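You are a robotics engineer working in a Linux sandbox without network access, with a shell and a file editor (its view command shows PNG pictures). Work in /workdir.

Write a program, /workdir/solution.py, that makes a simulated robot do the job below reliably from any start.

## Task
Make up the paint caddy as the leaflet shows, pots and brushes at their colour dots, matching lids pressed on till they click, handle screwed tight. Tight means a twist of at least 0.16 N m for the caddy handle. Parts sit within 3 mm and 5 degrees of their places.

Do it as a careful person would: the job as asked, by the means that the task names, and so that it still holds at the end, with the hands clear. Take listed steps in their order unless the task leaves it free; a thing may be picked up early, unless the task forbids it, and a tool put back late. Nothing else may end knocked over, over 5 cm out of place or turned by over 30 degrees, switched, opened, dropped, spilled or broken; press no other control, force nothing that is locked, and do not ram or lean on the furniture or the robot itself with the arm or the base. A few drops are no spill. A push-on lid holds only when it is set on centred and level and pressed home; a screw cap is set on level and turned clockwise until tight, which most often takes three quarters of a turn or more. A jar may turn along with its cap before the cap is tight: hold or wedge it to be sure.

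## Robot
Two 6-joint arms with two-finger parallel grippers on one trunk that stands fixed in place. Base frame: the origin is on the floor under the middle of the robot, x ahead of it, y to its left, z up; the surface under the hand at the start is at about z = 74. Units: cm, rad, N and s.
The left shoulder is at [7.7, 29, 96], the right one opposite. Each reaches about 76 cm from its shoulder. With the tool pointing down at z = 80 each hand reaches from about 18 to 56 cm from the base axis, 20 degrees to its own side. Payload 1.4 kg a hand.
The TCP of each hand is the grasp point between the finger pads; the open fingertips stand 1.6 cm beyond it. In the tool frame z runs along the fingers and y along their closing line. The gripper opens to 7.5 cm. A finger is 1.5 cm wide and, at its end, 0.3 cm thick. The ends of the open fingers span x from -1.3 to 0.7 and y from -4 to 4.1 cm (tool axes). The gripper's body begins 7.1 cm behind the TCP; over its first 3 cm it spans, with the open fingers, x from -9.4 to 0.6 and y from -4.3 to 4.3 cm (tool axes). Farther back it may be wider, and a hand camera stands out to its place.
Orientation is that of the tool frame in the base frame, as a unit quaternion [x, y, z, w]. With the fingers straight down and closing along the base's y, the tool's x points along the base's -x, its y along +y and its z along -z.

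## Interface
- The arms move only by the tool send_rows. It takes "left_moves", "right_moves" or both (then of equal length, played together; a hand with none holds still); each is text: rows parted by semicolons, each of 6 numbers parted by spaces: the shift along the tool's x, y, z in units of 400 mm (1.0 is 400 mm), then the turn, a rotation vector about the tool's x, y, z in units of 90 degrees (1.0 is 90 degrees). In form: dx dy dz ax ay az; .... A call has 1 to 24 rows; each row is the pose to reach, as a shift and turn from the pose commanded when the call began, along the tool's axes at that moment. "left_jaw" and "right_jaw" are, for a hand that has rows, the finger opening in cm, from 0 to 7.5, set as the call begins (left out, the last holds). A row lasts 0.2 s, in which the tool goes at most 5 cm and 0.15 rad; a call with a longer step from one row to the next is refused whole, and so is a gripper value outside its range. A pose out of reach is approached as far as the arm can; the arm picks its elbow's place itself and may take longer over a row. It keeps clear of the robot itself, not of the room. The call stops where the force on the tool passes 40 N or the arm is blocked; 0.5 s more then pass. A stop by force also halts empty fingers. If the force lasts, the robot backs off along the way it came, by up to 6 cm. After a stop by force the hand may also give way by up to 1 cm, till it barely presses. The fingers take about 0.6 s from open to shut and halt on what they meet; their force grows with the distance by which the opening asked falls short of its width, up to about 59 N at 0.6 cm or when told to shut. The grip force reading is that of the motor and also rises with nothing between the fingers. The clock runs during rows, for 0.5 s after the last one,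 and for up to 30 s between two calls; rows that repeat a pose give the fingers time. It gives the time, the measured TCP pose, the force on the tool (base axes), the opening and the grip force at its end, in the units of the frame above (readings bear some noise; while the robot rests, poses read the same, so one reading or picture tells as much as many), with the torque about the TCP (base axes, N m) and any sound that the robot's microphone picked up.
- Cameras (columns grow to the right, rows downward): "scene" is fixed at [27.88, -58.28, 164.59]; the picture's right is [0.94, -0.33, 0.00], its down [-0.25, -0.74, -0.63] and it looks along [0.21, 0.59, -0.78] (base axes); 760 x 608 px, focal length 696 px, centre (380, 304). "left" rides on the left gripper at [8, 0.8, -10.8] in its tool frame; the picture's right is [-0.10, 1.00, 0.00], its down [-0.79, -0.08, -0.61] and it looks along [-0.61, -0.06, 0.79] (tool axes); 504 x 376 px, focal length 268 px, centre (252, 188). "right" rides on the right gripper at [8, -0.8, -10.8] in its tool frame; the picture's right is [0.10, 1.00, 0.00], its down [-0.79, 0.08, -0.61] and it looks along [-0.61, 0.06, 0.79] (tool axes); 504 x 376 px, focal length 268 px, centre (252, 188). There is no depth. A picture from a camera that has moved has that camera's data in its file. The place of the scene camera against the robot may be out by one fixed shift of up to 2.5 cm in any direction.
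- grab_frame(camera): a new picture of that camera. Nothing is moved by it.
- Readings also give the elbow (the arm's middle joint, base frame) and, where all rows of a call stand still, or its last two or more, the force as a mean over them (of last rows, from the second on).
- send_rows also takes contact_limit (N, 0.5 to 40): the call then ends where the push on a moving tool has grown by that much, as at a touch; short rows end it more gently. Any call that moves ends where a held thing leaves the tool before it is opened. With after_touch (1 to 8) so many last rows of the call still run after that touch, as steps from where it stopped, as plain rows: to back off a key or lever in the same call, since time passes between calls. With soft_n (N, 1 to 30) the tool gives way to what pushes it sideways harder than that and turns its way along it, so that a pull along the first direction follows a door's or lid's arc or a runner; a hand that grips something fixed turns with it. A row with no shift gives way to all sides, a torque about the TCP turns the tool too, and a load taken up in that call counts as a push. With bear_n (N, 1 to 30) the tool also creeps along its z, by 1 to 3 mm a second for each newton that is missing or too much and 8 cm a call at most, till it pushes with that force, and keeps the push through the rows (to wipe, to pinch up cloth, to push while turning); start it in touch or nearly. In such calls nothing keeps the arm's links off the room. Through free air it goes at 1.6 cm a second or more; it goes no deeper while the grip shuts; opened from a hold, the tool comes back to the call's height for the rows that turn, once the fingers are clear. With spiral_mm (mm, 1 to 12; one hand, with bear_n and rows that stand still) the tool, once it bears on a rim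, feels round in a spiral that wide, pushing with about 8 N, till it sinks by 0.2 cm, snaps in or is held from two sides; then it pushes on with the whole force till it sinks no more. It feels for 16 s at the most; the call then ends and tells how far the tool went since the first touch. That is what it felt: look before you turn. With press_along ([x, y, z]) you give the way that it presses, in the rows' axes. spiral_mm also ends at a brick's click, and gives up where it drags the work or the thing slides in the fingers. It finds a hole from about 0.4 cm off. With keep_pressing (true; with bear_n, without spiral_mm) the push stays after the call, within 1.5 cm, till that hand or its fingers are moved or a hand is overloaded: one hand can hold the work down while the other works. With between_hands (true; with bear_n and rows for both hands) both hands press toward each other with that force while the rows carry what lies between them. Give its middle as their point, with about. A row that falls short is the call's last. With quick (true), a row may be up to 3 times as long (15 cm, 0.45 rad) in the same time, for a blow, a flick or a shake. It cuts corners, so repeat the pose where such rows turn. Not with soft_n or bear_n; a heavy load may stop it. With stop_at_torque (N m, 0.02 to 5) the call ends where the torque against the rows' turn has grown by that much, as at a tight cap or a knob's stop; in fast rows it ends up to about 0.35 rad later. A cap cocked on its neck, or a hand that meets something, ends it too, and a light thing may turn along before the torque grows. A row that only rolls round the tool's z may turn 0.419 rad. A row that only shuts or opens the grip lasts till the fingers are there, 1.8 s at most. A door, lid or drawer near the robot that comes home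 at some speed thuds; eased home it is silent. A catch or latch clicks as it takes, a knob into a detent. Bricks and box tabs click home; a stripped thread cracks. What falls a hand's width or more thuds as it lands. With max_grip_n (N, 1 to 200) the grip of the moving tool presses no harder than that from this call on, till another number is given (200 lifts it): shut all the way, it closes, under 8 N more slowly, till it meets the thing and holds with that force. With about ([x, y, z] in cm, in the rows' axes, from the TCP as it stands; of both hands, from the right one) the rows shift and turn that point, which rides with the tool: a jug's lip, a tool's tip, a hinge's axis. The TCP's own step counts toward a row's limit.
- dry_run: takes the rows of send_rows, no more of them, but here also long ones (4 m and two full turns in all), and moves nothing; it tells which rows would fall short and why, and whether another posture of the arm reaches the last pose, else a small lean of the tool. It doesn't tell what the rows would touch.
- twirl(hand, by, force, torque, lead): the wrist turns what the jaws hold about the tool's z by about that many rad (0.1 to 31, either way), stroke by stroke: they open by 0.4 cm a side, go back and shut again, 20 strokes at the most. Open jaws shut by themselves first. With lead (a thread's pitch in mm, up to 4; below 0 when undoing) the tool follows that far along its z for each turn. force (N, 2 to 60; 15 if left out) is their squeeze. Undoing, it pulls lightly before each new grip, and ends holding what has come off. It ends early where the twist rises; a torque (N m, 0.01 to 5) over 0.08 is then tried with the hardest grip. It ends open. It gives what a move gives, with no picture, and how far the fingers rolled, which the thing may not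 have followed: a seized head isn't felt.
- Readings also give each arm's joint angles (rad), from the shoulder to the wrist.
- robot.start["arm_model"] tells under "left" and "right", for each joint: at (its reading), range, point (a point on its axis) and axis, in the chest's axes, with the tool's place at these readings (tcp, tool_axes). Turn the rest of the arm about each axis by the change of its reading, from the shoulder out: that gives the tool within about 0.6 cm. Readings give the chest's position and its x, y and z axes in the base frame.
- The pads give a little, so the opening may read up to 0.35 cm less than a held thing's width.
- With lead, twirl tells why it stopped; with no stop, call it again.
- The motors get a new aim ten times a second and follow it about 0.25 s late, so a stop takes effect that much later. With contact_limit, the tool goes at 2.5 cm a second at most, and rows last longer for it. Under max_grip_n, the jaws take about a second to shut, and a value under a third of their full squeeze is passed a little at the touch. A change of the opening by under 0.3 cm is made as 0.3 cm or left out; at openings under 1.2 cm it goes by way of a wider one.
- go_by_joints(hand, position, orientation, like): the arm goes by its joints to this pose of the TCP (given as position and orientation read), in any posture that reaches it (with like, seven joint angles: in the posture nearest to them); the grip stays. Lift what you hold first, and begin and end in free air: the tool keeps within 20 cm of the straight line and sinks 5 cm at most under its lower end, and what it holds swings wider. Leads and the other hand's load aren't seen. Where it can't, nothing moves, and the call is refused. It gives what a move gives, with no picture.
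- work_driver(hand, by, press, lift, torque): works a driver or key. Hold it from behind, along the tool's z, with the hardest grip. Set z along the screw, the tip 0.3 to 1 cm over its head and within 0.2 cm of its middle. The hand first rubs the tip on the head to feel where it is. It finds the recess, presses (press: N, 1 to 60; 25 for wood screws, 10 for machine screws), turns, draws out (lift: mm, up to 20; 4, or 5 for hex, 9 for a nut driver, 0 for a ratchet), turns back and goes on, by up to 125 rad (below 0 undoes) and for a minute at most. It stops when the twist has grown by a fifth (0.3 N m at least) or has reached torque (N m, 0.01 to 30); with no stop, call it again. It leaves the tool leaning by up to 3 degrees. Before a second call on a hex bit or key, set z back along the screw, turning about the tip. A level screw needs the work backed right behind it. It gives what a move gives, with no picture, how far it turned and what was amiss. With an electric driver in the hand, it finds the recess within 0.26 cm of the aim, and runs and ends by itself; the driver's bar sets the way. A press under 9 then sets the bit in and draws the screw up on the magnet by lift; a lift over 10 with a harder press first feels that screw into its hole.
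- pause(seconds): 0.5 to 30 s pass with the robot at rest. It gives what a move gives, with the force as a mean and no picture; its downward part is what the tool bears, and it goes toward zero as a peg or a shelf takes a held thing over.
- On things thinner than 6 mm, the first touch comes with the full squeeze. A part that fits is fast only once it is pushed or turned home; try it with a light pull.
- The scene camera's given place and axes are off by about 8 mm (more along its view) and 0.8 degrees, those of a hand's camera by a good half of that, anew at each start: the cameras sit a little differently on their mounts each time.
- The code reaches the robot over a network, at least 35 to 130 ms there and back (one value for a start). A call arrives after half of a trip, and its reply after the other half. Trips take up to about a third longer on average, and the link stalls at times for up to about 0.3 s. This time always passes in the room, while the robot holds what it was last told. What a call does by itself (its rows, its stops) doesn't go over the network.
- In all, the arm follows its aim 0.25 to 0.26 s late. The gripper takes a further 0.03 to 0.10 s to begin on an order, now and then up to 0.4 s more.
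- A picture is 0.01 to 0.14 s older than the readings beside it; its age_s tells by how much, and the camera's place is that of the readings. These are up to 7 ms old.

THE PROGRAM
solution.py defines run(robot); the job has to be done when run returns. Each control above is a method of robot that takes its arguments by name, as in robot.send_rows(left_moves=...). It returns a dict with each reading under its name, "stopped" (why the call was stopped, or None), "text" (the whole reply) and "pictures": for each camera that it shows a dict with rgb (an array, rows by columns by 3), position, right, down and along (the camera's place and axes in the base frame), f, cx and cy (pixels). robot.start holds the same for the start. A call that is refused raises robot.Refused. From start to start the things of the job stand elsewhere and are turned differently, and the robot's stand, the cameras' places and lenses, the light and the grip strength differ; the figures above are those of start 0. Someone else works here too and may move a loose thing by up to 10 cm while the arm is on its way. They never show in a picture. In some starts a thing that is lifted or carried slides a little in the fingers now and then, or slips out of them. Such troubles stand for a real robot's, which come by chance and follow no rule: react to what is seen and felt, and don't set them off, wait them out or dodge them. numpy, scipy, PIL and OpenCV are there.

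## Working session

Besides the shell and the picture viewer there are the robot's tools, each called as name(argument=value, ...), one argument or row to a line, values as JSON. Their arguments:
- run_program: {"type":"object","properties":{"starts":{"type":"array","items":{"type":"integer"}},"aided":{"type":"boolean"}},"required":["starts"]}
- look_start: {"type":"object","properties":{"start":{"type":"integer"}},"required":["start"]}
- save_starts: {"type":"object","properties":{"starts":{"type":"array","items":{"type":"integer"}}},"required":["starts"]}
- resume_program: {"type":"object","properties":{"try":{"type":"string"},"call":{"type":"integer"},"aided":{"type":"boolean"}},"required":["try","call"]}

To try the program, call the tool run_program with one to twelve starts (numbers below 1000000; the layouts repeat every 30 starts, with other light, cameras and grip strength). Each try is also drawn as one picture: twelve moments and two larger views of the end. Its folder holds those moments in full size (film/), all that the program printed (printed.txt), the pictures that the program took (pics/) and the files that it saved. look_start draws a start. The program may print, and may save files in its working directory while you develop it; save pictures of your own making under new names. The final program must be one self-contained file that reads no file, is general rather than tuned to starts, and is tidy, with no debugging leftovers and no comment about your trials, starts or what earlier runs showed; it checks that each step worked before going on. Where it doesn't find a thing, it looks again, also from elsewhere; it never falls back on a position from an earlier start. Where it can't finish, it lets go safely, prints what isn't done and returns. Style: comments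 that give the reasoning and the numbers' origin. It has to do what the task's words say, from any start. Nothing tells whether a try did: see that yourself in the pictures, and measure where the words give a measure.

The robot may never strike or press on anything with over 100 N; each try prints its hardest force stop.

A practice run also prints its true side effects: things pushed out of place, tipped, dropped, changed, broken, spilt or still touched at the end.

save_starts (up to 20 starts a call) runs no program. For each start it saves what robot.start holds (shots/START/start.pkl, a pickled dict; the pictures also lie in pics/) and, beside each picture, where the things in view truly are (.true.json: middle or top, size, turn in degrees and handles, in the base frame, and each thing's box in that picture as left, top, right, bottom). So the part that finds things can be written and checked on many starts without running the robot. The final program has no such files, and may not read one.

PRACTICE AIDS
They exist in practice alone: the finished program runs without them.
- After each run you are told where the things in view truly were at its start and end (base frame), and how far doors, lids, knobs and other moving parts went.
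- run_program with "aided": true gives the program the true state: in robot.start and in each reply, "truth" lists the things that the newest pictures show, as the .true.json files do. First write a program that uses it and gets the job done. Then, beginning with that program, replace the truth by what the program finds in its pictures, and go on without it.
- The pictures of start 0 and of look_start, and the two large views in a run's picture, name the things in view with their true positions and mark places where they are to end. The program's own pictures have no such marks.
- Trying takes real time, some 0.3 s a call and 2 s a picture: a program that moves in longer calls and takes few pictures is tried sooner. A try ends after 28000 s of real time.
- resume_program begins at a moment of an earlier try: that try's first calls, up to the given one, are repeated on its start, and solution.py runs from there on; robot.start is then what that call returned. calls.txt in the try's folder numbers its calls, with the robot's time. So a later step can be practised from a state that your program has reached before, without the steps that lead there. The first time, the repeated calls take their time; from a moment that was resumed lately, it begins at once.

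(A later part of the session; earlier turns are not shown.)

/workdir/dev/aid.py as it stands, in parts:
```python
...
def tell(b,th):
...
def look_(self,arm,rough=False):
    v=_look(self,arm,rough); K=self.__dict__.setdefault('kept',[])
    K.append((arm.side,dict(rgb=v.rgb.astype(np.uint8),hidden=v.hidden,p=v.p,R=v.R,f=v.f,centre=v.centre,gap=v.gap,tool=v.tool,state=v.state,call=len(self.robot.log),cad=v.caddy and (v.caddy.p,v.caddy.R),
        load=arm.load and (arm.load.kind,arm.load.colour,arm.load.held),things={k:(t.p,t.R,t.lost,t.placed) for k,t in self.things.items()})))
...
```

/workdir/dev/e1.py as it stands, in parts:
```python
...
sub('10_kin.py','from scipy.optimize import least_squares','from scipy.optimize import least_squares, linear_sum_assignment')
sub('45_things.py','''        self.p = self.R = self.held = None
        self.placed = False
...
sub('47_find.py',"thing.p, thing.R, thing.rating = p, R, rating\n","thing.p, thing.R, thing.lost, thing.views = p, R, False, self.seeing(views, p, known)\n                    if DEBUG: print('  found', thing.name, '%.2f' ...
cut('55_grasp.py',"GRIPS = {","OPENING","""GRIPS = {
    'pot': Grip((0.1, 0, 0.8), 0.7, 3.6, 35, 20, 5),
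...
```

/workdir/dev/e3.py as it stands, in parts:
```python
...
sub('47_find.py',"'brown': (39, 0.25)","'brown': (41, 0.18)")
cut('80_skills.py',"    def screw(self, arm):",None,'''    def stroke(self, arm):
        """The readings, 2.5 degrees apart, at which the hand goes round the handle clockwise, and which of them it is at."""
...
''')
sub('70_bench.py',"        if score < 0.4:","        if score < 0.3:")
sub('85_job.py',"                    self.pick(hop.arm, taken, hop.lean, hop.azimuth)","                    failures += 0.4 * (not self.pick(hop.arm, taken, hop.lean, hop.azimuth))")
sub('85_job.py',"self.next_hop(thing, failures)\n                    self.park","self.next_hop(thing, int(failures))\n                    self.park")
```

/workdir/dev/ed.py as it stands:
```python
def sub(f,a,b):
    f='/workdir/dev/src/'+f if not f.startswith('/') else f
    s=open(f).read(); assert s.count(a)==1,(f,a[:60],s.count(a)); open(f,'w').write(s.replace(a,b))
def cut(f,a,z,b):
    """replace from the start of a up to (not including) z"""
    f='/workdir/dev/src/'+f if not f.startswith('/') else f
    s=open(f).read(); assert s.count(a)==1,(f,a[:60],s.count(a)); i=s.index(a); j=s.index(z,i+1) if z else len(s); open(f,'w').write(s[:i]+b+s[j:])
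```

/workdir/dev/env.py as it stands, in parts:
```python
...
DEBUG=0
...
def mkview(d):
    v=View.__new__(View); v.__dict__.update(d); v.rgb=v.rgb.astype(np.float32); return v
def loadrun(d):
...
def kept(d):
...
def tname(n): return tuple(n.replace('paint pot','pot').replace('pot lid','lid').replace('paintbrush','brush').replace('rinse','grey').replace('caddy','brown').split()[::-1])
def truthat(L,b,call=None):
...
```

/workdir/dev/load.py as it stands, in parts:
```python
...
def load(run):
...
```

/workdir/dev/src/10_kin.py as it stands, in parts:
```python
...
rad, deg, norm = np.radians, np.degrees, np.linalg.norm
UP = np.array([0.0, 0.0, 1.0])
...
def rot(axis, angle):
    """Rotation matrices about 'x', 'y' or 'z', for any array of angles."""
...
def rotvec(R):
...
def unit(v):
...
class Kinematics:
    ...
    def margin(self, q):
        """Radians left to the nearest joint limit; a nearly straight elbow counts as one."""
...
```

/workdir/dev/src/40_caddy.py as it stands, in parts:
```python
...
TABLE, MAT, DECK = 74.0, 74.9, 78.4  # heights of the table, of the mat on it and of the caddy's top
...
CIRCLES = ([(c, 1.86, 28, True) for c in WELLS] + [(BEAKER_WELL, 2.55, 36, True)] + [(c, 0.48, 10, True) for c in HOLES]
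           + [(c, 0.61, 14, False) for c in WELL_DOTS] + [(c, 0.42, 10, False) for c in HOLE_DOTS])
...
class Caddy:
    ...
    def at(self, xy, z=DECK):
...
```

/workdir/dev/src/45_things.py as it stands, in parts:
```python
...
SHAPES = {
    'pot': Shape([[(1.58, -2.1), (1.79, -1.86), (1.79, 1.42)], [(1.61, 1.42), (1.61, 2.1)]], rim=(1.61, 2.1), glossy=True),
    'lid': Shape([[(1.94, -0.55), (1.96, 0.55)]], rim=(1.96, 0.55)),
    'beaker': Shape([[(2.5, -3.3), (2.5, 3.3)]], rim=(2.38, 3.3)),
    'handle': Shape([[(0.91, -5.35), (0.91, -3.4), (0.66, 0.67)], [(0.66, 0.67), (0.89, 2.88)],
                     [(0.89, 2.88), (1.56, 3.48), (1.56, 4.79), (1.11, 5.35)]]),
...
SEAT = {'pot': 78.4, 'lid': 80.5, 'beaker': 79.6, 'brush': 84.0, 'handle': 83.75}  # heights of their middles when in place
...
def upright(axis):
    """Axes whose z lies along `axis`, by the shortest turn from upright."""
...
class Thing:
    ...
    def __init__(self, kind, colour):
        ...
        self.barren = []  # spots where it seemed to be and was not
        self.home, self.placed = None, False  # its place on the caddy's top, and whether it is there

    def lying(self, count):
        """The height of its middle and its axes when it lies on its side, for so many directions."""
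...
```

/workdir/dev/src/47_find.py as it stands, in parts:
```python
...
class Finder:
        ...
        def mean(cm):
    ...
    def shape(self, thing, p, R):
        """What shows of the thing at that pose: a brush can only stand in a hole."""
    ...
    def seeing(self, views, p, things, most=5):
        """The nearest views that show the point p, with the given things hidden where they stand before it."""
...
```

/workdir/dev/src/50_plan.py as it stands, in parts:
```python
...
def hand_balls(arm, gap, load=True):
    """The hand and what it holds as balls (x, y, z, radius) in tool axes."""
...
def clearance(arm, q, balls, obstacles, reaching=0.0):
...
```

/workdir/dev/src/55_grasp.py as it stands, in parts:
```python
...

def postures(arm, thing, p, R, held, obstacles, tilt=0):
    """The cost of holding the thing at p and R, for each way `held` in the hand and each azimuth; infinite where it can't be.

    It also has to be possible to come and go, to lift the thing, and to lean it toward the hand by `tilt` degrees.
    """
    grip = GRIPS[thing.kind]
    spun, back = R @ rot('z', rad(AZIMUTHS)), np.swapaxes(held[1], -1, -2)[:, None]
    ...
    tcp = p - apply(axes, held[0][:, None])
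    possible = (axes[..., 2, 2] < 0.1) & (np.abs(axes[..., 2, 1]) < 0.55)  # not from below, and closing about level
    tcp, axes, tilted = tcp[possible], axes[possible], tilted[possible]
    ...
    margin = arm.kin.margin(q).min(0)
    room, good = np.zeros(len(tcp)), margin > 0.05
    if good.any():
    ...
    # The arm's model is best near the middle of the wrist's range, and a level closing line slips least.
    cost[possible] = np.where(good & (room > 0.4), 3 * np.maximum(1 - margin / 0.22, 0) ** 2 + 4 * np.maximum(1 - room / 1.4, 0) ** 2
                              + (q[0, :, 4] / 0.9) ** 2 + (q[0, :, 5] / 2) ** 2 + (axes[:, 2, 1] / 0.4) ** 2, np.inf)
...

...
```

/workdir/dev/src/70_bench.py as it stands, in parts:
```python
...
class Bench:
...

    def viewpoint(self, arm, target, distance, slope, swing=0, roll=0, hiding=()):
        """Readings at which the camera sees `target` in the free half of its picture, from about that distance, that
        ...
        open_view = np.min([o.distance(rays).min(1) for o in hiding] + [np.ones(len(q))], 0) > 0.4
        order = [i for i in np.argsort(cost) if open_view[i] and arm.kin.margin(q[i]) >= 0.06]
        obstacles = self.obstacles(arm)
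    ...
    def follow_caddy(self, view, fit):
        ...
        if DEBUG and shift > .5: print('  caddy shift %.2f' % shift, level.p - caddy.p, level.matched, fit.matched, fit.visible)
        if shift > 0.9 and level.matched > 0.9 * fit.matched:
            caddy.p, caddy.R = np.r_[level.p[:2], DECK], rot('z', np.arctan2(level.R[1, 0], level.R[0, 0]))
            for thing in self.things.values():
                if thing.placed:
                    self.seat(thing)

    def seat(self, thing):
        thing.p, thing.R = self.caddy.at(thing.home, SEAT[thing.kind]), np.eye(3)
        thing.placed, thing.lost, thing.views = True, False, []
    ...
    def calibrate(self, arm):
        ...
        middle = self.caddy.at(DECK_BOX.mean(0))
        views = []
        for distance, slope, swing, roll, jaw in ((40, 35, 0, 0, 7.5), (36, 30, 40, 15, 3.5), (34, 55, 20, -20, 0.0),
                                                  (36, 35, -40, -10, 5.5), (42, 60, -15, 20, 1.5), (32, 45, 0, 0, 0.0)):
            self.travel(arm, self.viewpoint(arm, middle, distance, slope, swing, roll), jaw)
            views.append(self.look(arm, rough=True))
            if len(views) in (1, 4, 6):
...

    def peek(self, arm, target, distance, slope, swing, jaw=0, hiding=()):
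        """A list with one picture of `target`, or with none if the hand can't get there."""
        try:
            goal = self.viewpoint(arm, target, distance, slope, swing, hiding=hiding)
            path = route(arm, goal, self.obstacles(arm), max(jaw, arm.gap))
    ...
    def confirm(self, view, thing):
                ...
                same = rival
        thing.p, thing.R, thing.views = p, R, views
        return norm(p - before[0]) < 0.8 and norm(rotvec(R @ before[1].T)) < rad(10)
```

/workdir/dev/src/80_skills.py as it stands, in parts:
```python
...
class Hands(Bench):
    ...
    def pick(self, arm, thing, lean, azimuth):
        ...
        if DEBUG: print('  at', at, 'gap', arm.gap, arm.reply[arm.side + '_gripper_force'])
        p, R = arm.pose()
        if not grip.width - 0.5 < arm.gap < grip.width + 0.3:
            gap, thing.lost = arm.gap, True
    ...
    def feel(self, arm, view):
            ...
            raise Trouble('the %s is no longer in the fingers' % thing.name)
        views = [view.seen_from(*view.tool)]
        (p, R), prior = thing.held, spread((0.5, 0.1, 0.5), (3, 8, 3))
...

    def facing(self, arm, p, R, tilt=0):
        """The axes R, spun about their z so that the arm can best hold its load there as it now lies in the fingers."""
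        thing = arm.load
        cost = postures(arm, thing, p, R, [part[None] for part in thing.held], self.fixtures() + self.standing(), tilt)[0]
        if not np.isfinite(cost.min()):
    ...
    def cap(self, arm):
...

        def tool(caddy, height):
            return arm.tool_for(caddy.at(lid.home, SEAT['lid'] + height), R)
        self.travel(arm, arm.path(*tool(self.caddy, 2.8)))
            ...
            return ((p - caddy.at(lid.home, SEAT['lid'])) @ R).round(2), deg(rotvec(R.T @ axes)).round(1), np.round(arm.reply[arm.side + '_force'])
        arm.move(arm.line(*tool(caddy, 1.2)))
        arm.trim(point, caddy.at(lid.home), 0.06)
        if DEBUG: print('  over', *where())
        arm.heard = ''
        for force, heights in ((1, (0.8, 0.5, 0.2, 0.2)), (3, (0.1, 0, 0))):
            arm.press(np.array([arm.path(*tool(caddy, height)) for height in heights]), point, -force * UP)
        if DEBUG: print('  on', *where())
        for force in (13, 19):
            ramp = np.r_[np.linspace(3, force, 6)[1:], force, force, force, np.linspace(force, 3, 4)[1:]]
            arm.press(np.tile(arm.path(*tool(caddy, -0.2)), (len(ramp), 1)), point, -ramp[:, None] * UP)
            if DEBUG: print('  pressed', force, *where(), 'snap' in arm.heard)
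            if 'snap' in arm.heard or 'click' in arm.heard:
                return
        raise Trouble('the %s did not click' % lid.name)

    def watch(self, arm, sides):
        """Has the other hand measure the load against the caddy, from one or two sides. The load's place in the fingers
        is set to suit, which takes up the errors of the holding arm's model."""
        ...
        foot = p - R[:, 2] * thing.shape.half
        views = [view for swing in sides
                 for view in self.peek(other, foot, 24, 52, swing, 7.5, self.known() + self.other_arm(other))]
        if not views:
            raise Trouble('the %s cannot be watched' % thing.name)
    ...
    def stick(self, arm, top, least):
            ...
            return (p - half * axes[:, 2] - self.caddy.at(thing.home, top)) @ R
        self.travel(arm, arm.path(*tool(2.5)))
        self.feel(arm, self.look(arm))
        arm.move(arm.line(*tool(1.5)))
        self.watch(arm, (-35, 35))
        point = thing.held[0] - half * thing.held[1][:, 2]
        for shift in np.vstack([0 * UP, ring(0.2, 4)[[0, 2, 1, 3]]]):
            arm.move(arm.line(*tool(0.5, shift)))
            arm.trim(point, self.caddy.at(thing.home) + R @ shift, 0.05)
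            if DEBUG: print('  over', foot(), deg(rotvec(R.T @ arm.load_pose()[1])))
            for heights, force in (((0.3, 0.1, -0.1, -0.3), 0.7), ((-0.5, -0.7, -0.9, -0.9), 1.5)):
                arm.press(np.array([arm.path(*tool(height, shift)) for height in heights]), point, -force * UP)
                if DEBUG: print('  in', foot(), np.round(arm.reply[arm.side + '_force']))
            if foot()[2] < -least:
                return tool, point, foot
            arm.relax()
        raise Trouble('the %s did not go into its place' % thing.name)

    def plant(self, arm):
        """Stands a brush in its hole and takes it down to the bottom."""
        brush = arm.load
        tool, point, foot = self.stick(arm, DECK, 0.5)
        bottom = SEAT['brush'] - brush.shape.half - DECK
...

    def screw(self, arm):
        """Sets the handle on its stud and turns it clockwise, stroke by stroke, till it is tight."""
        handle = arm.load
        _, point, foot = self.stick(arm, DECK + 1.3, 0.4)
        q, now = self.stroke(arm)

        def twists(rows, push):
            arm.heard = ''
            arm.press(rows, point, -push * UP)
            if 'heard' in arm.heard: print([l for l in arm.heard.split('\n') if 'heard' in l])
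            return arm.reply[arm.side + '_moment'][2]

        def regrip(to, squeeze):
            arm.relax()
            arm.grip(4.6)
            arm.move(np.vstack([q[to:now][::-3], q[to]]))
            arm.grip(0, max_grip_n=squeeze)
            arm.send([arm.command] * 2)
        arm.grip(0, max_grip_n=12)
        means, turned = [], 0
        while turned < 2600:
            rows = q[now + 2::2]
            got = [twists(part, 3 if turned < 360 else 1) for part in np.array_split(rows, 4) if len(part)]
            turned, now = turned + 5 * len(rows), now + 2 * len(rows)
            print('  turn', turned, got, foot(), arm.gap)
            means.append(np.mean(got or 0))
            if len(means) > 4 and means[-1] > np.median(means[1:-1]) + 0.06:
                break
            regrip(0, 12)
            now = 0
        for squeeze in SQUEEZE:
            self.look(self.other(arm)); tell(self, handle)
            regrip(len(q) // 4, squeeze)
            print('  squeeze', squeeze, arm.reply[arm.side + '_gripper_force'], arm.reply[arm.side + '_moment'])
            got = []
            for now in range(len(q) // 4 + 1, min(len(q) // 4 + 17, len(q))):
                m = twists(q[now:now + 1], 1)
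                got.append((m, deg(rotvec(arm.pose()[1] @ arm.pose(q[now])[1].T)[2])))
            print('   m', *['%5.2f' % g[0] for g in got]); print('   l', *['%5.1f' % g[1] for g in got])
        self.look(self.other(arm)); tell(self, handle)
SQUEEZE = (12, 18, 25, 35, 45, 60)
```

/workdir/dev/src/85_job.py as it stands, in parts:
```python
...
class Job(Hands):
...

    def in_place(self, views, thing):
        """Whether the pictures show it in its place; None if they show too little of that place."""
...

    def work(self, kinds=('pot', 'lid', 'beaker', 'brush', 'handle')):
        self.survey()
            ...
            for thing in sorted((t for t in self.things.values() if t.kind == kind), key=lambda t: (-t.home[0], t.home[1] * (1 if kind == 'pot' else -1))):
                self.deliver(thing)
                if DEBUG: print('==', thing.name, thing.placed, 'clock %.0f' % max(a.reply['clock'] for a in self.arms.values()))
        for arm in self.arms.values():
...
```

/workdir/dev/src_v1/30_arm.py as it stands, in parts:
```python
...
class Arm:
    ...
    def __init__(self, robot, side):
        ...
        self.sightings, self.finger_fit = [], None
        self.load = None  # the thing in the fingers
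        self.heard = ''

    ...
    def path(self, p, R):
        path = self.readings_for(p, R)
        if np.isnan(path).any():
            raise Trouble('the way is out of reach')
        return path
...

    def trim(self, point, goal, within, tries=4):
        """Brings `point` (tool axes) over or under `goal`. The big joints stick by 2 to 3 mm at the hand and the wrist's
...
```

View /workdir/v/m.png

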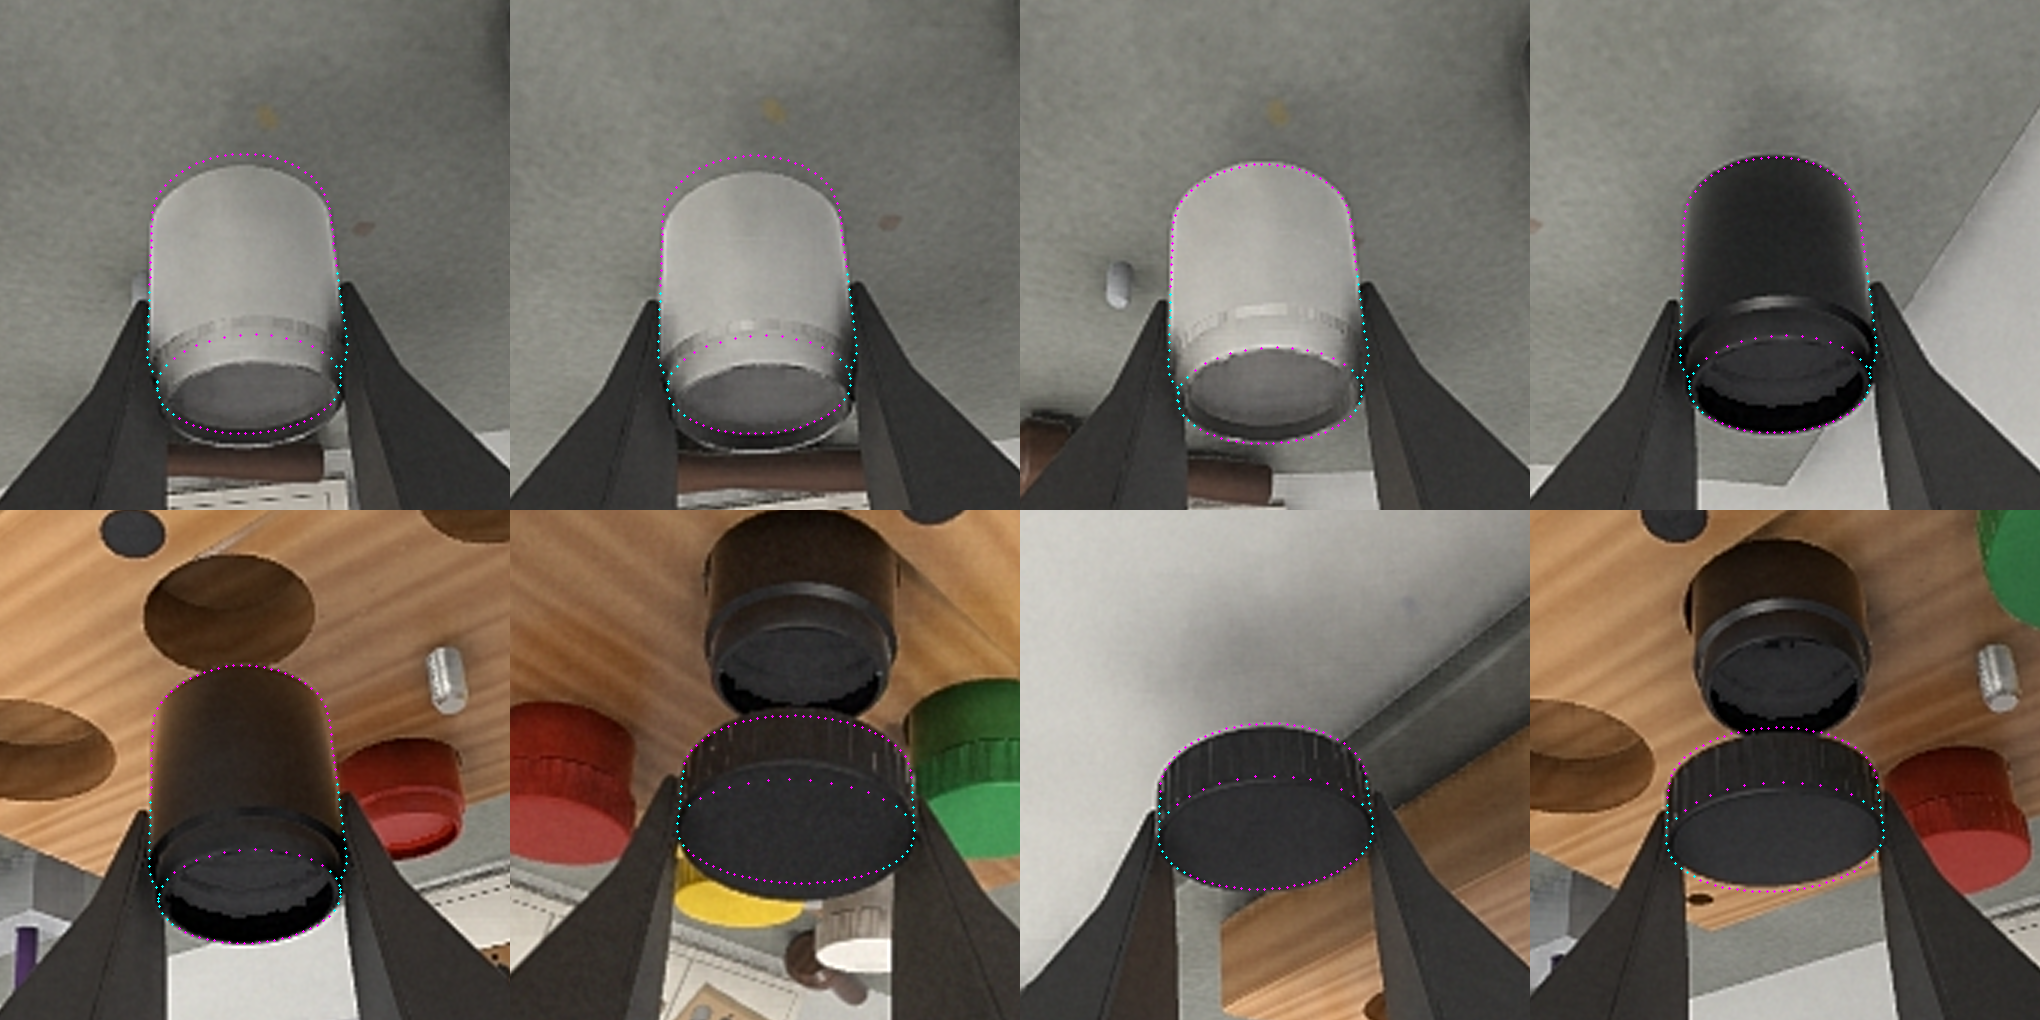

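```bash
cd /workdir/dev; cat > e4.py <<'EOF'
from ed import *
cut('80_skills.py',"        views = [view.seen_from(*view.tool)]","    def facing(",'''        views, (p, R), pad = [view.seen_from(*view.tool)], thing.held, np.array(GRIPS[thing.kind].pad)

        def fitted(angle, slide):
            swing = rot('y', rad(angle))
            fit = align(views, thing.shape.outline, pad + swing @ (p - pad) + slide, swing @ R, spread((0.3, 0.1, 0.3), 2), (5, 3, 2, 2))
            # Rims and highlights offer false matches, so a change has to be worth it: 1.2 % more edges for each degree.
            return fit.matched / (fit.visible + 10) - 0.012 * deg(norm(rotvec(fit.R @ R.T))) - 0.06 * norm(fit.p - p), fit
        # It may have slid along the pads, or turned between them.
        slides = np.vstack([0 * UP, ring(0.3, 4) @ rot('x', np.pi / 2).T, -0.7 * R[:, 2], -1.2 * R[:, 2]])
        score, fit = max((fitted(0, slide) for slide in slides), key=lambda option: option[0])
        if score < 0.75:
            score, fit = max([(score, fit)] + [fitted(angle, slide) for angle in (-5, 5, -10, 10, -16, 16, -24, 24) for slide in slides[:5]],
                             key=lambda option: option[0])
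        if DEBUG: print('  held', fit.matched, fit.visible, (fit.p - thing.held[0]).round(2), deg(rotvec(fit.R @ thing.held[1].T)).round(1))
        thing.held = fit.p, fit.R

''')
EOF
python e4.py; cat > t40.py <<'EOF'
from env import *
E=[]
for d in sorted(glob.glob('/workdir/runs/'+sys.argv[1])):
    L,b,V=kept(d); b.__class__=Job
    for i,v in enumerate(V):
        if not v.load: continue
        k=v.load[:2]; tr=[t for t in L['log'][v.call-1]['r'].get('truth') or [] if tname(t['name'])==k]
        th=b.things[k]; th.held=v.load[2]; a=v.arm; a.load=th; a.gap=9
        t0=time.time(); b.feel(a,v); t0=time.time()-t0; p,R=v.tool; hp,hR=th.held
        ch=deg(rotvec(hR@v.load[2][1].T))
        if tr:
            t=truthat(L,b,v.call)[k]; e=deg(np.arccos((R@hR)[2,2]))-t['tilt']; E.append((k[0],e))
            if abs(e)>2 or norm(ch)>3: print(d[-12:],i,k,'true tilt',t['tilt'],'err %.1f'%e,'change',hp-v.load[2][0],ch,'perr',hp-R.T@(t['p']-p),'%.1fs'%t0)
        elif norm(ch)>2: print(d[-12:],i,k,'no truth',hp-v.load[2][0],ch)
for k in SHAPES: e=[x[1] for x in E if x[0]==k]; print(k,len(e),np.mean(e or 0).round(2),np.std(e or 0).round(2))
EOF
OMP_NUM_THREADS=1 python t40.py '018*'; grep -A3 "search" /workdir/runs/018_start10[589]/out.txt | cut -c1-200; grep "found black lid" /workdir/runs/018_start109/out.txt;  grep -v "found" /workdir/runs/018_start108/out.txt | grep -v "^  \[\|^  over\|^  in \|^  at\|^  on\|TRUE\|True$\|== " | head -20
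```

```text
018_start102 29 ('handle', 'brown') true tilt 8 err 1.4 change [-0.6   0.23 -0.39] [ 0.01  9.27 -0.22] perr [-0.48  0.06 -0.02] 0.3s
018_start102 32 ('handle', 'brown') true tilt 94 err 0.4 change [-0.74  0.05 -0.33] [-0.23  7.91 -0.24] perr [-0.14 -0.07 -0.44] 0.0s
018_start102 34 ('handle', 'brown') true tilt 86 err 3.5 change [ 0.01 -0.05 -0.31] [ 0.19  1.43 -0.54] perr [ 0.07  0.03 -0.45] 0.0s
018_start108 34 ('pot', 'yellow') true tilt 12 err -2.2 change [-0.03 -0.    0.06] [-0.    0.19 -0.33] perr [-0.05  0.    0.06] 0.0s
018_start108 50 ('pot', 'blue') true tilt 12 err -2.2 change [ 0.   -0.   -0.01] [-0.1  -0.17 -0.12] perr [-0.07 -0.01 -0.03] 0.0s
018_start109 29 ('pot', 'yellow') true tilt 0 err 2.3 change [-0.02 -0.01  0.05] [-0.47  1.3   0.3 ] perr [ 0.    0.01 -0.13] 0.0s
018_start109 34 ('pot', 'white') true tilt 1 err 1.9 change [-0.21 -0.01 -0.12] [ 0.33  4.26 -0.31] perr [-0.04 -0.05 -0.03] 0.0s
018_start109 35 ('pot', 'white') true tilt 10 err -9.4 change [-0.06 -0.01  0.14] [-0.35  0.44  0.11] perr [ 0.18 -0.04 -0.13] 0.0s
018_start109 38 ('pot', 'white') true tilt 9 err -9.0 change [ 0.   -0.   -0.01] [-0.11  0.04 -0.06] perr [ 0.16  0.04 -0.19] 0.0s
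018_start109 41 ('pot', 'white') true tilt 12 err -2.4 change [ 0.02  0.   -0.05] [ 0.09 -0.23 -0.07] perr [-0.08  0.04 -0.06] 0.0s
018_start109 49 ('pot', 'green') true tilt 12 err -2.0 change [ 0.02 -0.01 -0.02] [-0.11  0.04  0.13] perr [-0.06 -0.    0.02] 0.0s
018_start109 52 ('pot', 'blue') true tilt 0 err 2.6 change [-0.03 -0.01 -0.1 ] [-0.18  1.46  0.13] perr [-0.02 -0.02 -0.01] 0.0s
018_start109 81 ('lid', 'black') true tilt 10 err -1.9 change [ 0.03 -0.03 -0.21] [-0.56 -8.4   0.14] perr [ 0.04 -0.13  0.03] 0.2s
018_start109 84 ('lid', 'black') true tilt 0 err 2.0 change [ 0.1  -0.01 -0.27] [-0.13  1.88 -0.13] perr [-0.07  0.01 -0.09] 0.2s
018_start109 85 ('lid', 'black') true tilt 3 err 1.5 change [ 0.04  0.01 -0.08] [ 0.16  4.6  -0.32] perr [ 0.07  0.02 -0.06] 0.2s
pot 28 -0.61 2.88
lid 28 0.33 0.95
beaker 4 -0.34 0.45
handle 8 0.96 1.33
brush 15 0.13 0.77
/workdir/runs/018_start108/out.txt:search green pot
/workdir/runs/018_start108/out.txt-  [v25 c82]  [v26 c85]  found green pot 0.62 [-9.19 23.73 -1.26] [-0. -0.  1.]
/workdir/runs/018_start108/out.txt-red pot plan 4.1 left 30 40 True
/workdir/runs/018_start108/out.txt-  [v27 c88]  confirm 0.65 [-0.14 -0.03 -0.08] [ -0.23   0.52 -13.99]
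--
/workdir/runs/018_start109/out.txt:search black lid
/workdir/runs/018_start109/out.txt-  [v68 c375]  [v69 c378]  found black lid 0.88 [ -0.29 -34.78  -2.91] [0. 0. 1.]
/workdir/runs/018_start109/out.txt-blue lid plan 5.3 right 50 10 True
/workdir/runs/018_start109/out.txt-  [v70 c381]  confirm 0.90 [-0.07 -0.07 -0.05] [ 0.05 -0.21  6.1 ]
  found black lid 0.94 [ -0.23 -34.8   -2.98] [0. 0. 1.]
  [v68 c375]  [v69 c378]  found black lid 0.88 [ -0.29 -34.78  -2.91] [0. 0. 1.]
  caddy shift 0.55 [0.36 0.34 0.17] 301 301 306
dots [0 1 2 3 4 5] [15.88 18.6  18.   13.87 13.28 15.76]
dots [0 1 2] [15.39  5.18  4.44]
  confirm 0.69 [0.59 0.29 0.27] [-0.41  0.54 -2.42]
search green pot
  pressed 13 [ 0.01 -0.19  0.14] [ 0.1  0.1 -0. ] [-1. -0.  5.] False
```

```bash
cd /workdir/dev; cat > e5.py <<'EOF'
from ed import *
sub('30_arm.py',"        if np.isnan(path).any():\n            raise Trouble('the way is out of reach')","        if (self.kin.margin(path) < -0.01).any():\n            raise Trouble('the way is out of reach')")
sub('30_arm.py',"        self.load = None  # the thing in the fingers\n","        self.load = self.rest = None  # the thing in the fingers, and where it is to be set down if not in its place\n")
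sub('30_arm.py',"    def trim(self, point","""    def back_off(self, way, distance):
        \"\"\"Moves the tool that way or, where the joints don't allow it, as nearly so as they do.\"\"\"
        p, R = self.pose(self.q)
        toward = unit(np.r_[(self.kin.base - p)[:2], 0])
        for step in (way, unit(way + UP), UP, unit(UP + 0.5 * toward), unit(UP - 0.5 * toward), way / 2):
            if self.kin.margin(self.readings_for(p + distance * step, R)) > 0:
                return self.move(self.line(p + distance * step, R))

    def trim(self, point""")
# lenient postures
sub('55_grasp.py',"def postures(arm, thing, p, R, held, obstacles, tilt=0):","def postures(arm, thing, p, R, held, obstacles, tilt=0, spare=1):")
sub('55_grasp.py',"""to lean it toward the hand by `tilt` degrees.
""","""to lean it toward the hand by `tilt` degrees.
    Plans keep some room to `spare`, since the thing never lies in the fingers quite as planned.
""")
sub('55_grasp.py',"possible = (axes[..., 2, 2] < 0.1) & (np.abs(axes[..., 2, 1]) < 0.55)  # not from below, and closing about level",
  "# Not from below, and closing about level.\n    possible = (axes[..., 2, 2] < 0.25 - 0.15 * spare) & (np.abs(axes[..., 2, 1]) < 0.7 - 0.15 * spare)")
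sub('55_grasp.py',"np.zeros(len(tcp)), margin > 0.05","np.zeros(len(tcp)), margin > 0.015 + 0.035 * spare")
sub('55_grasp.py',"good & (room > 0.4), 3","good & (room > 0.5 * spare - 0.1), 3")
sub('80_skills.py',"self.fixtures() + self.standing(), tilt)[0]","self.fixtures() + self.standing(), tilt, 0)[0]")
sub('80_skills.py',"""        p, R = arm.pose()
        arm.move(arm.line(p + 4 * way_out(R), R))""","""        arm.back_off(way_out(arm.pose()[1]), 4)""")
# confirm keeps the spin
sub('70_bench.py',"""        thing.p, thing.R, thing.views = p, R, views
        return norm(p - before[0]) < 0.8 and norm(rotvec(R @ before[1].T)) < rad(10)""","""        axis = R[:, 2] @ before[1]
        thing.p, thing.R, thing.views = p, before[1] @ upright(axis), views  # the grasp's azimuth counts from the old axes
        return norm(p - before[0]) < 0.8 and axis[2] > np.cos(rad(10))""")
# viewpoints that differ
sub('70_bench.py',"swing=0, roll=0, hiding=()):","swing=0, roll=0, hiding=(), unlike=()):")
sub('70_bench.py',"""many degrees off the vertical and that far round from the line to the shoulder.\"\"\"""","""many degrees off the vertical and that far round from the line to the shoulder. Nothing `hiding` may stand in
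        the way, and the line of sight has to differ by 28 degrees from that of the views `unlike`.\"\"\"""")
sub('70_bench.py',"""        order = [i for i""","""        for view in unlike:
            open_view &= R @ sight @ unit(target - view.p) < np.cos(rad(28))
        order = [i for i""")
sub('70_bench.py',"jaw=0, hiding=()):","jaw=0, **wishes):")
sub('70_bench.py',"slope, swing, hiding=hiding)","slope, swing, **wishes)")
sub('70_bench.py',"""                if thing.placed:
                    self.seat(thing)
""","""                if thing.placed:
                    self.seat(thing)
            if self.surveyed:
                raise Trouble('the caddy has been shifted by %.0f cm' % shift)
""")
sub('70_bench.py',"if shift > 0.9 and","if shift > 1.0 and")
cut('80_skills.py',"        arm.move(arm.line(*tool(caddy, 1.2)))","        for force in (13, 19):","""        arm.heard = ''
        for shift in np.vstack([0 * UP, ring(0.12, 3)]):
            arm.move(arm.line(*tool(caddy, 1.2)))
            arm.trim(point, caddy.at(lid.home) + R @ shift, 0.06)
            if DEBUG: print('  over', *where())
            for force, heights in ((1, (0.8, 0.5, 0.2, 0.2)), (3, (0.1, 0, 0))):
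                arm.press(np.array([arm.path(*tool(caddy, height, shift)) for height in heights]), point, -force * UP)
            if DEBUG: print('  on', *where())
            if arm.load_pose()[0][2] < SEAT['lid'] + 0.36:  # over the neck it rests 0.1 cm high, on the rim 0.5 cm
                break
        else:
            raise Trouble('the %s does not go over the neck of its pot' % lid.name)
""")
sub('80_skills.py',"""        def tool(caddy, height):
            return arm.tool_for(caddy.at(lid.home, SEAT['lid'] + height), R)""","""        def tool(caddy, height, shift=0 * UP):
            return arm.tool_for(caddy.at(lid.home, SEAT['lid'] + height) + R @ shift, R)""")
sub('80_skills.py',"arm.path(*tool(caddy, -0.2))","arm.path(*tool(caddy, -0.2, shift))")
sub('80_skills.py',"""            if 'snap' in arm.heard or 'click' in arm.heard:
                return""","""            lid.clicked = 'snap' in arm.heard or 'click' in arm.heard
            if lid.clicked:
                return""")
sub('45_things.py',"and whether it is there\n","and whether it is there\n        self.clicked = False\n")
sub('80_skills.py',"    def watch(self, arm, sides):","    def watch(self, arm):")
sub('80_skills.py',"from one or two sides. The","from two sides if it can. The")
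cut('80_skills.py',"        views = [view for swing in sides","        if not views:","""        views = []
        for slope, swing in ((52, -35), (52, 35), (35, 0), (65, 70), (65, -70)):
            if len(views) < 2:
                views += self.peek(other, foot, 24, slope, swing, 7.5, hiding=self.known() + self.other_arm(other), unlike=views)
""")
cut('80_skills.py',"        self.travel(arm, arm.path(*tool(2.5)))","    def plant(","""        self.travel(arm, arm.path(*tool(2.5)))
        self.feel(arm, self.look(arm))
        for shift in np.vstack([0 * UP, 0 * UP, ring(0.2, 4)[[0, 2, 1, 3]]]):
            # A miss may have turned it in the fingers, so it is measured anew each time.
            arm.move(arm.line(*tool(1.5)))
            self.watch(arm)
            point = thing.held[0] - half * thing.held[1][:, 2]
            arm.move(arm.line(*tool(0.5, shift)))
            arm.trim(point, self.caddy.at(thing.home) + R @ shift, 0.05)
            if DEBUG: print('  over', foot(), deg(rotvec(R.T @ arm.load_pose()[1])))
            for heights, force in (((0.3, 0.1, -0.1, -0.3), 0.7), ((-0.5, -0.7, -0.9, -0.9), 1.5)):
                arm.press(np.array([arm.path(*tool(height, shift)) for height in heights]), point, -force * UP)
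                if DEBUG: print('  in', foot(), np.round(arm.reply[arm.side + '_force']))
            if foot()[2] < -least and thing.kind == 'handle':  # it sinks just as well beside its stud
                self.watch(arm)
                if DEBUG: print('  foot', foot())
            if foot()[2] < -least and norm(foot()[:2]) < 0.65:
                return tool, point, foot
        raise Trouble('the %s did not go into its place' % thing.name)

""")
cut('80_skills.py',"    def screw(self, arm):",None,'''    def screw(self, arm):
        """Sets the handle on its stud and turns it clockwise, stroke by stroke, till it is tight.

        At a squeeze of 30 N the pads slip on the knob at about 0.45 N m: well over the 0.16 N m asked for, and half of
        what would turn the caddy. So the grip serves as a slipping clutch.
        """
        _, point, _ = self.stick(arm, DECK + 1.3, 0.4)
        q, now = self.stroke(arm)
        turned, twists, friction = 0, [0, 0, 0], None

        def advance(count, push):
            arm.press(q[now + 2:now + 2 * count + 1:2], point, -push * UP)
            if DEBUG and 'heard' in arm.reply['text']: print([l for l in arm.reply['text'].split('\\n') if 'heard' in l])
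            return min(count, (len(q) - 1 - now) // 2) * 2, arm.reply[arm.side + '_moment'][2]
        arm.grip(0, max_grip_n=30)
        while turned < 3000:  # the thread takes a little over four turns
            if now + 2 < len(q):
                steps, moment = advance(1 if twists[-1] > 0.12 else 5, 3 if turned < 360 else 1)
                now, turned = now + steps, turned + 2.5 * steps
                twists.append(0 if friction is None else moment - friction)
                if np.mean(twists[-4:]) > 0.24 and min(twists[-3:]) > 0.16:
                    if DEBUG: print('  tight', turned, np.array(twists[-12:]), friction)
                    return
                continue
            if DEBUG: print('  turn', turned, np.array(twists[-4:]))
            arm.relax()
            arm.grip(4.6)
            arm.move(q[:now][::-3])
            if friction is None:  # the joints' friction shows in the moment too, so it is measured in a stroke with open fingers
                now, moments = 0, []
                while now + 2 < len(q):
                    steps, moment = advance(3, 0)
                    now, moments = now + steps, moments + [moment]
                friction = np.median(moments)
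                arm.move(q[:now][::-3])
            arm.move(q[:1])
            now = 0
            arm.grip(0, max_grip_n=30)
            arm.send([arm.command] * 2)
            if not self.holds(arm):
                break
        raise Trouble('the handle does not get tight')
''')
cut('85_job.py',"    def in_place(self","    def work(",'''    def measure_seat(self, views, thing):
        """How far from its place the pictures show it: infinite if they don't show it there, None if they show too little."""
        views = [view.seen_from(view.caddy.p - self.caddy.p, np.eye(3)) for view in views]
        seat, others = self.caddy.at(thing.home, SEAT[thing.kind]), [t for t in self.known([thing]) if t.home != thing.home]
        views = self.finder.seeing(views, seat, others)
        fit = max((align(views, self.finder.shape(thing, seat, np.eye(3)).outline, seat + rise * UP, np.eye(3),
                         spread((0.15, 0.15, 0.4), 2), (6, 4, 3, 2)) for rise in (0, 0.5)), key=lambda fit: fit.matched - 10 * norm(fit.p - seat))
        rating = self.finder.rating(views, thing, fit.p, fit.R)
        if DEBUG: print('  in place?', thing.name, fit.matched, fit.visible, '%.2f' % rating, fit.p - seat, fit.R[:, 2]); tell(self, thing)
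        if fit.visible < 25:
            return None
        return fit.p - seat if rating > 0.25 and fit.matched > 0.55 * fit.visible else np.full(3, np.inf)

    def in_place(self, thing, arm, glance=()):
        """Whether it is seen in its place: in the picture `glance`, or else from two more sides."""
        def near(miss):
            return miss is not None and norm(miss[:2]) < 0.45 and abs(miss[2]) < 0.35
        if glance and near(self.measure_seat(glance, thing)):
            return True
        self.park(self.other(arm))
        seat, views = self.caddy.at(thing.home, SEAT[thing.kind]), []
        for swing in (-30, 30):
            views += self.peek(arm, seat + UP, 26, 50, swing, 7.5, hiding=[t for t in self.known() if t.home != thing.home], unlike=views)
        miss = self.measure_seat(views, thing)
        if miss is not None and np.isfinite(miss).all():
            thing.p, thing.R, thing.lost = seat + miss, np.eye(3), False
        return miss is None and bool(glance) or near(miss)

    def put_in(self, arm):
        thing = arm.load
        if thing.kind in TILTS:
            self.sink(arm, dict(CIRCLE[:2] for CIRCLE in CIRCLES)[thing.home])
        else:
            {'lid': self.cap, 'brush': self.plant, 'handle': self.screw}[thing.kind](arm)
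        self.let_go(arm)
        self.seat(thing)
        glance = self.look(self.other(arm) if thing.kind in ('brush', 'handle') else arm)
        thing.placed, thing.lost = False, True
        if not self.in_place(thing, arm, [glance]):
            raise Trouble('the %s is not seen in its place' % thing.name)
        self.seat(thing)

    def recover(self):
        """After trouble: frees the hands from whatever they touch, and notes what has left the fingers."""
        for arm in self.arms.values():
            arm.read(self.robot.pause(seconds=1))
            if arm.load and not self.holds(arm):
                thing = arm.load
                thing.p, thing.R = arm.load_pose()
                arm.load, thing.held, thing.lost = None, None, True
            if clearance(arm, arm.q, hand_balls(arm, arm.gap), self.obstacles(arm)) < 1.5:
                try:
                    arm.relax()
                    arm.back_off(UP, 3)
                except Trouble as why:
                    print(why)

    def regain(self, thing):
        """Finds a lost thing. One that was lost over its place may have dropped into it."""
        if thing.p is not None and norm((thing.p - self.caddy.at(thing.home))[:2]) < 3:
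            arm = min(self.arms.values(), key=lambda arm: norm(arm.kin.base - thing.p))
            if self.in_place(thing, arm) and (thing.clicked or thing.kind not in ('lid', 'handle')):
                return self.seat(thing)
        if thing.lost:
            self.search(thing)

    def take(self, thing, failures):
        """Picks up the thing, or one that is in its way; False if a close look has called for a new plan."""
        taken, hop = self.next_hop(thing, int(failures))
        self.park(self.other(hop.arm))
        hop.arm.rest = hop.rest
        return self.pick(hop.arm, taken, hop.lean, hop.azimuth)

    def deliver(self, thing):
        """Works at one thing till it is in its place."""
        failures = tries = 0
        for _ in range(40):
            if thing.placed or failures > 9:
                break
            arm = next((arm for arm in self.arms.values() if arm.load), None)
            lost = [t for t in [thing] + self.standing([thing]) if t.lost]
            try:
                if arm and arm.load is thing and arm.rest is None and tries < 3 and self.suits(arm, *self.goal(thing), TILTS.get(thing.kind, 0)):
                    tries += 1
                    self.put_in(arm)
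                elif arm:
                    failures += arm.rest is None
                    self.set_aside(arm)
                elif lost:
                    self.regain(lost[0])
                else:
                    tries = 0
                    failures += 0.4 * (not self.take(thing, failures))
            except Trouble as why:
                print(why)
                failures += 1
                self.recover()

    def suits(self, arm, p, R, tilt=0):
        try:
            self.facing(arm, p, R, tilt)
        except Trouble:
            return False
        return True

    def set_aside(self, arm):
        """Sets the load down at its planned rest or, failing that, at the nearest that suits the way it lies in the fingers."""
        thing = arm.load
        self.loads()
        for pose in [arm.rest] * bool(arm.rest) + sorted(self.rests(thing), key=lambda pose: norm(pose[0] - thing.p)):
            if self.suits(arm, *pose):
                return self.set_down(arm, *pose)
        raise Trouble('there is no place to set the %s down' % thing.name)

''')
sub('85_job.py',"                self.deliver(thing)\n","                if kind != 'lid' or self.things['pot', thing.colour].placed:\n                    self.deliver(thing)\n")
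sub('/workdir/dev/aid.py',"rgb=v.rgb.astype(np.uint8),hidden=v.hidden,","rgb=cv2.imencode('.png',v.rgb.astype(np.uint8))[1],hidden=cv2.imencode('.png',v.hidden)[1],")
sub('/workdir/dev/env.py',"v.rgb=v.rgb.astype(np.float32); return v","\n    if v.rgb.ndim<3: v.rgb=cv2.imdecode(v.rgb,-1); v.hidden=cv2.imdecode(v.hidden,-1)\n    v.rgb=v.rgb.astype(np.float32); return v")
EOF
python e5.py; cat > expH.py <<'EOF'
DEBUG=1
def main(b):
    b.work()
EOF
./build.sh aid.py expH.py; python -c "import env"
```

```text
2012 ../solution.py
```

```bash
cd /workdir/dev; sed -i 's/\.clicked/.fast/g' src/*.py; cat > e6.py <<'EOF'
from ed import *
sub('45_things.py',"        self.fast = False\n","        self.fast = False  # a lid that has clicked, or the handle once it is tight\n")
sub('80_skills.py',"np.array(twists[-12:]), friction)\n","np.array(twists[-12:]), friction)\n                    arm.load.fast = True\n")
cut('85_job.py',"        if thing.p is not None and norm((thing.p - self.caddy.at(thing.home))[:2]) < 3:","    def take(",'''        seat, done = self.caddy.at(thing.home, SEAT[thing.kind]), thing.fast or thing.kind not in ('lid', 'handle')
        if thing.p is not None and norm((thing.p - seat)[:2]) < 3:
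            if self.in_place(thing, min(self.arms.values(), key=lambda arm: norm(arm.kin.base - seat))) and done:
                return self.seat(thing)
        if thing.lost:
            self.search(thing)
        if done and norm(thing.p - seat) < 0.5 + thing.fast and thing.R[2, 2] > 0.99:
            self.seat(thing)

''')
EOF
python e6.py; ./build.sh aid.py expH.py
```

```text
2015 ../solution.py
```

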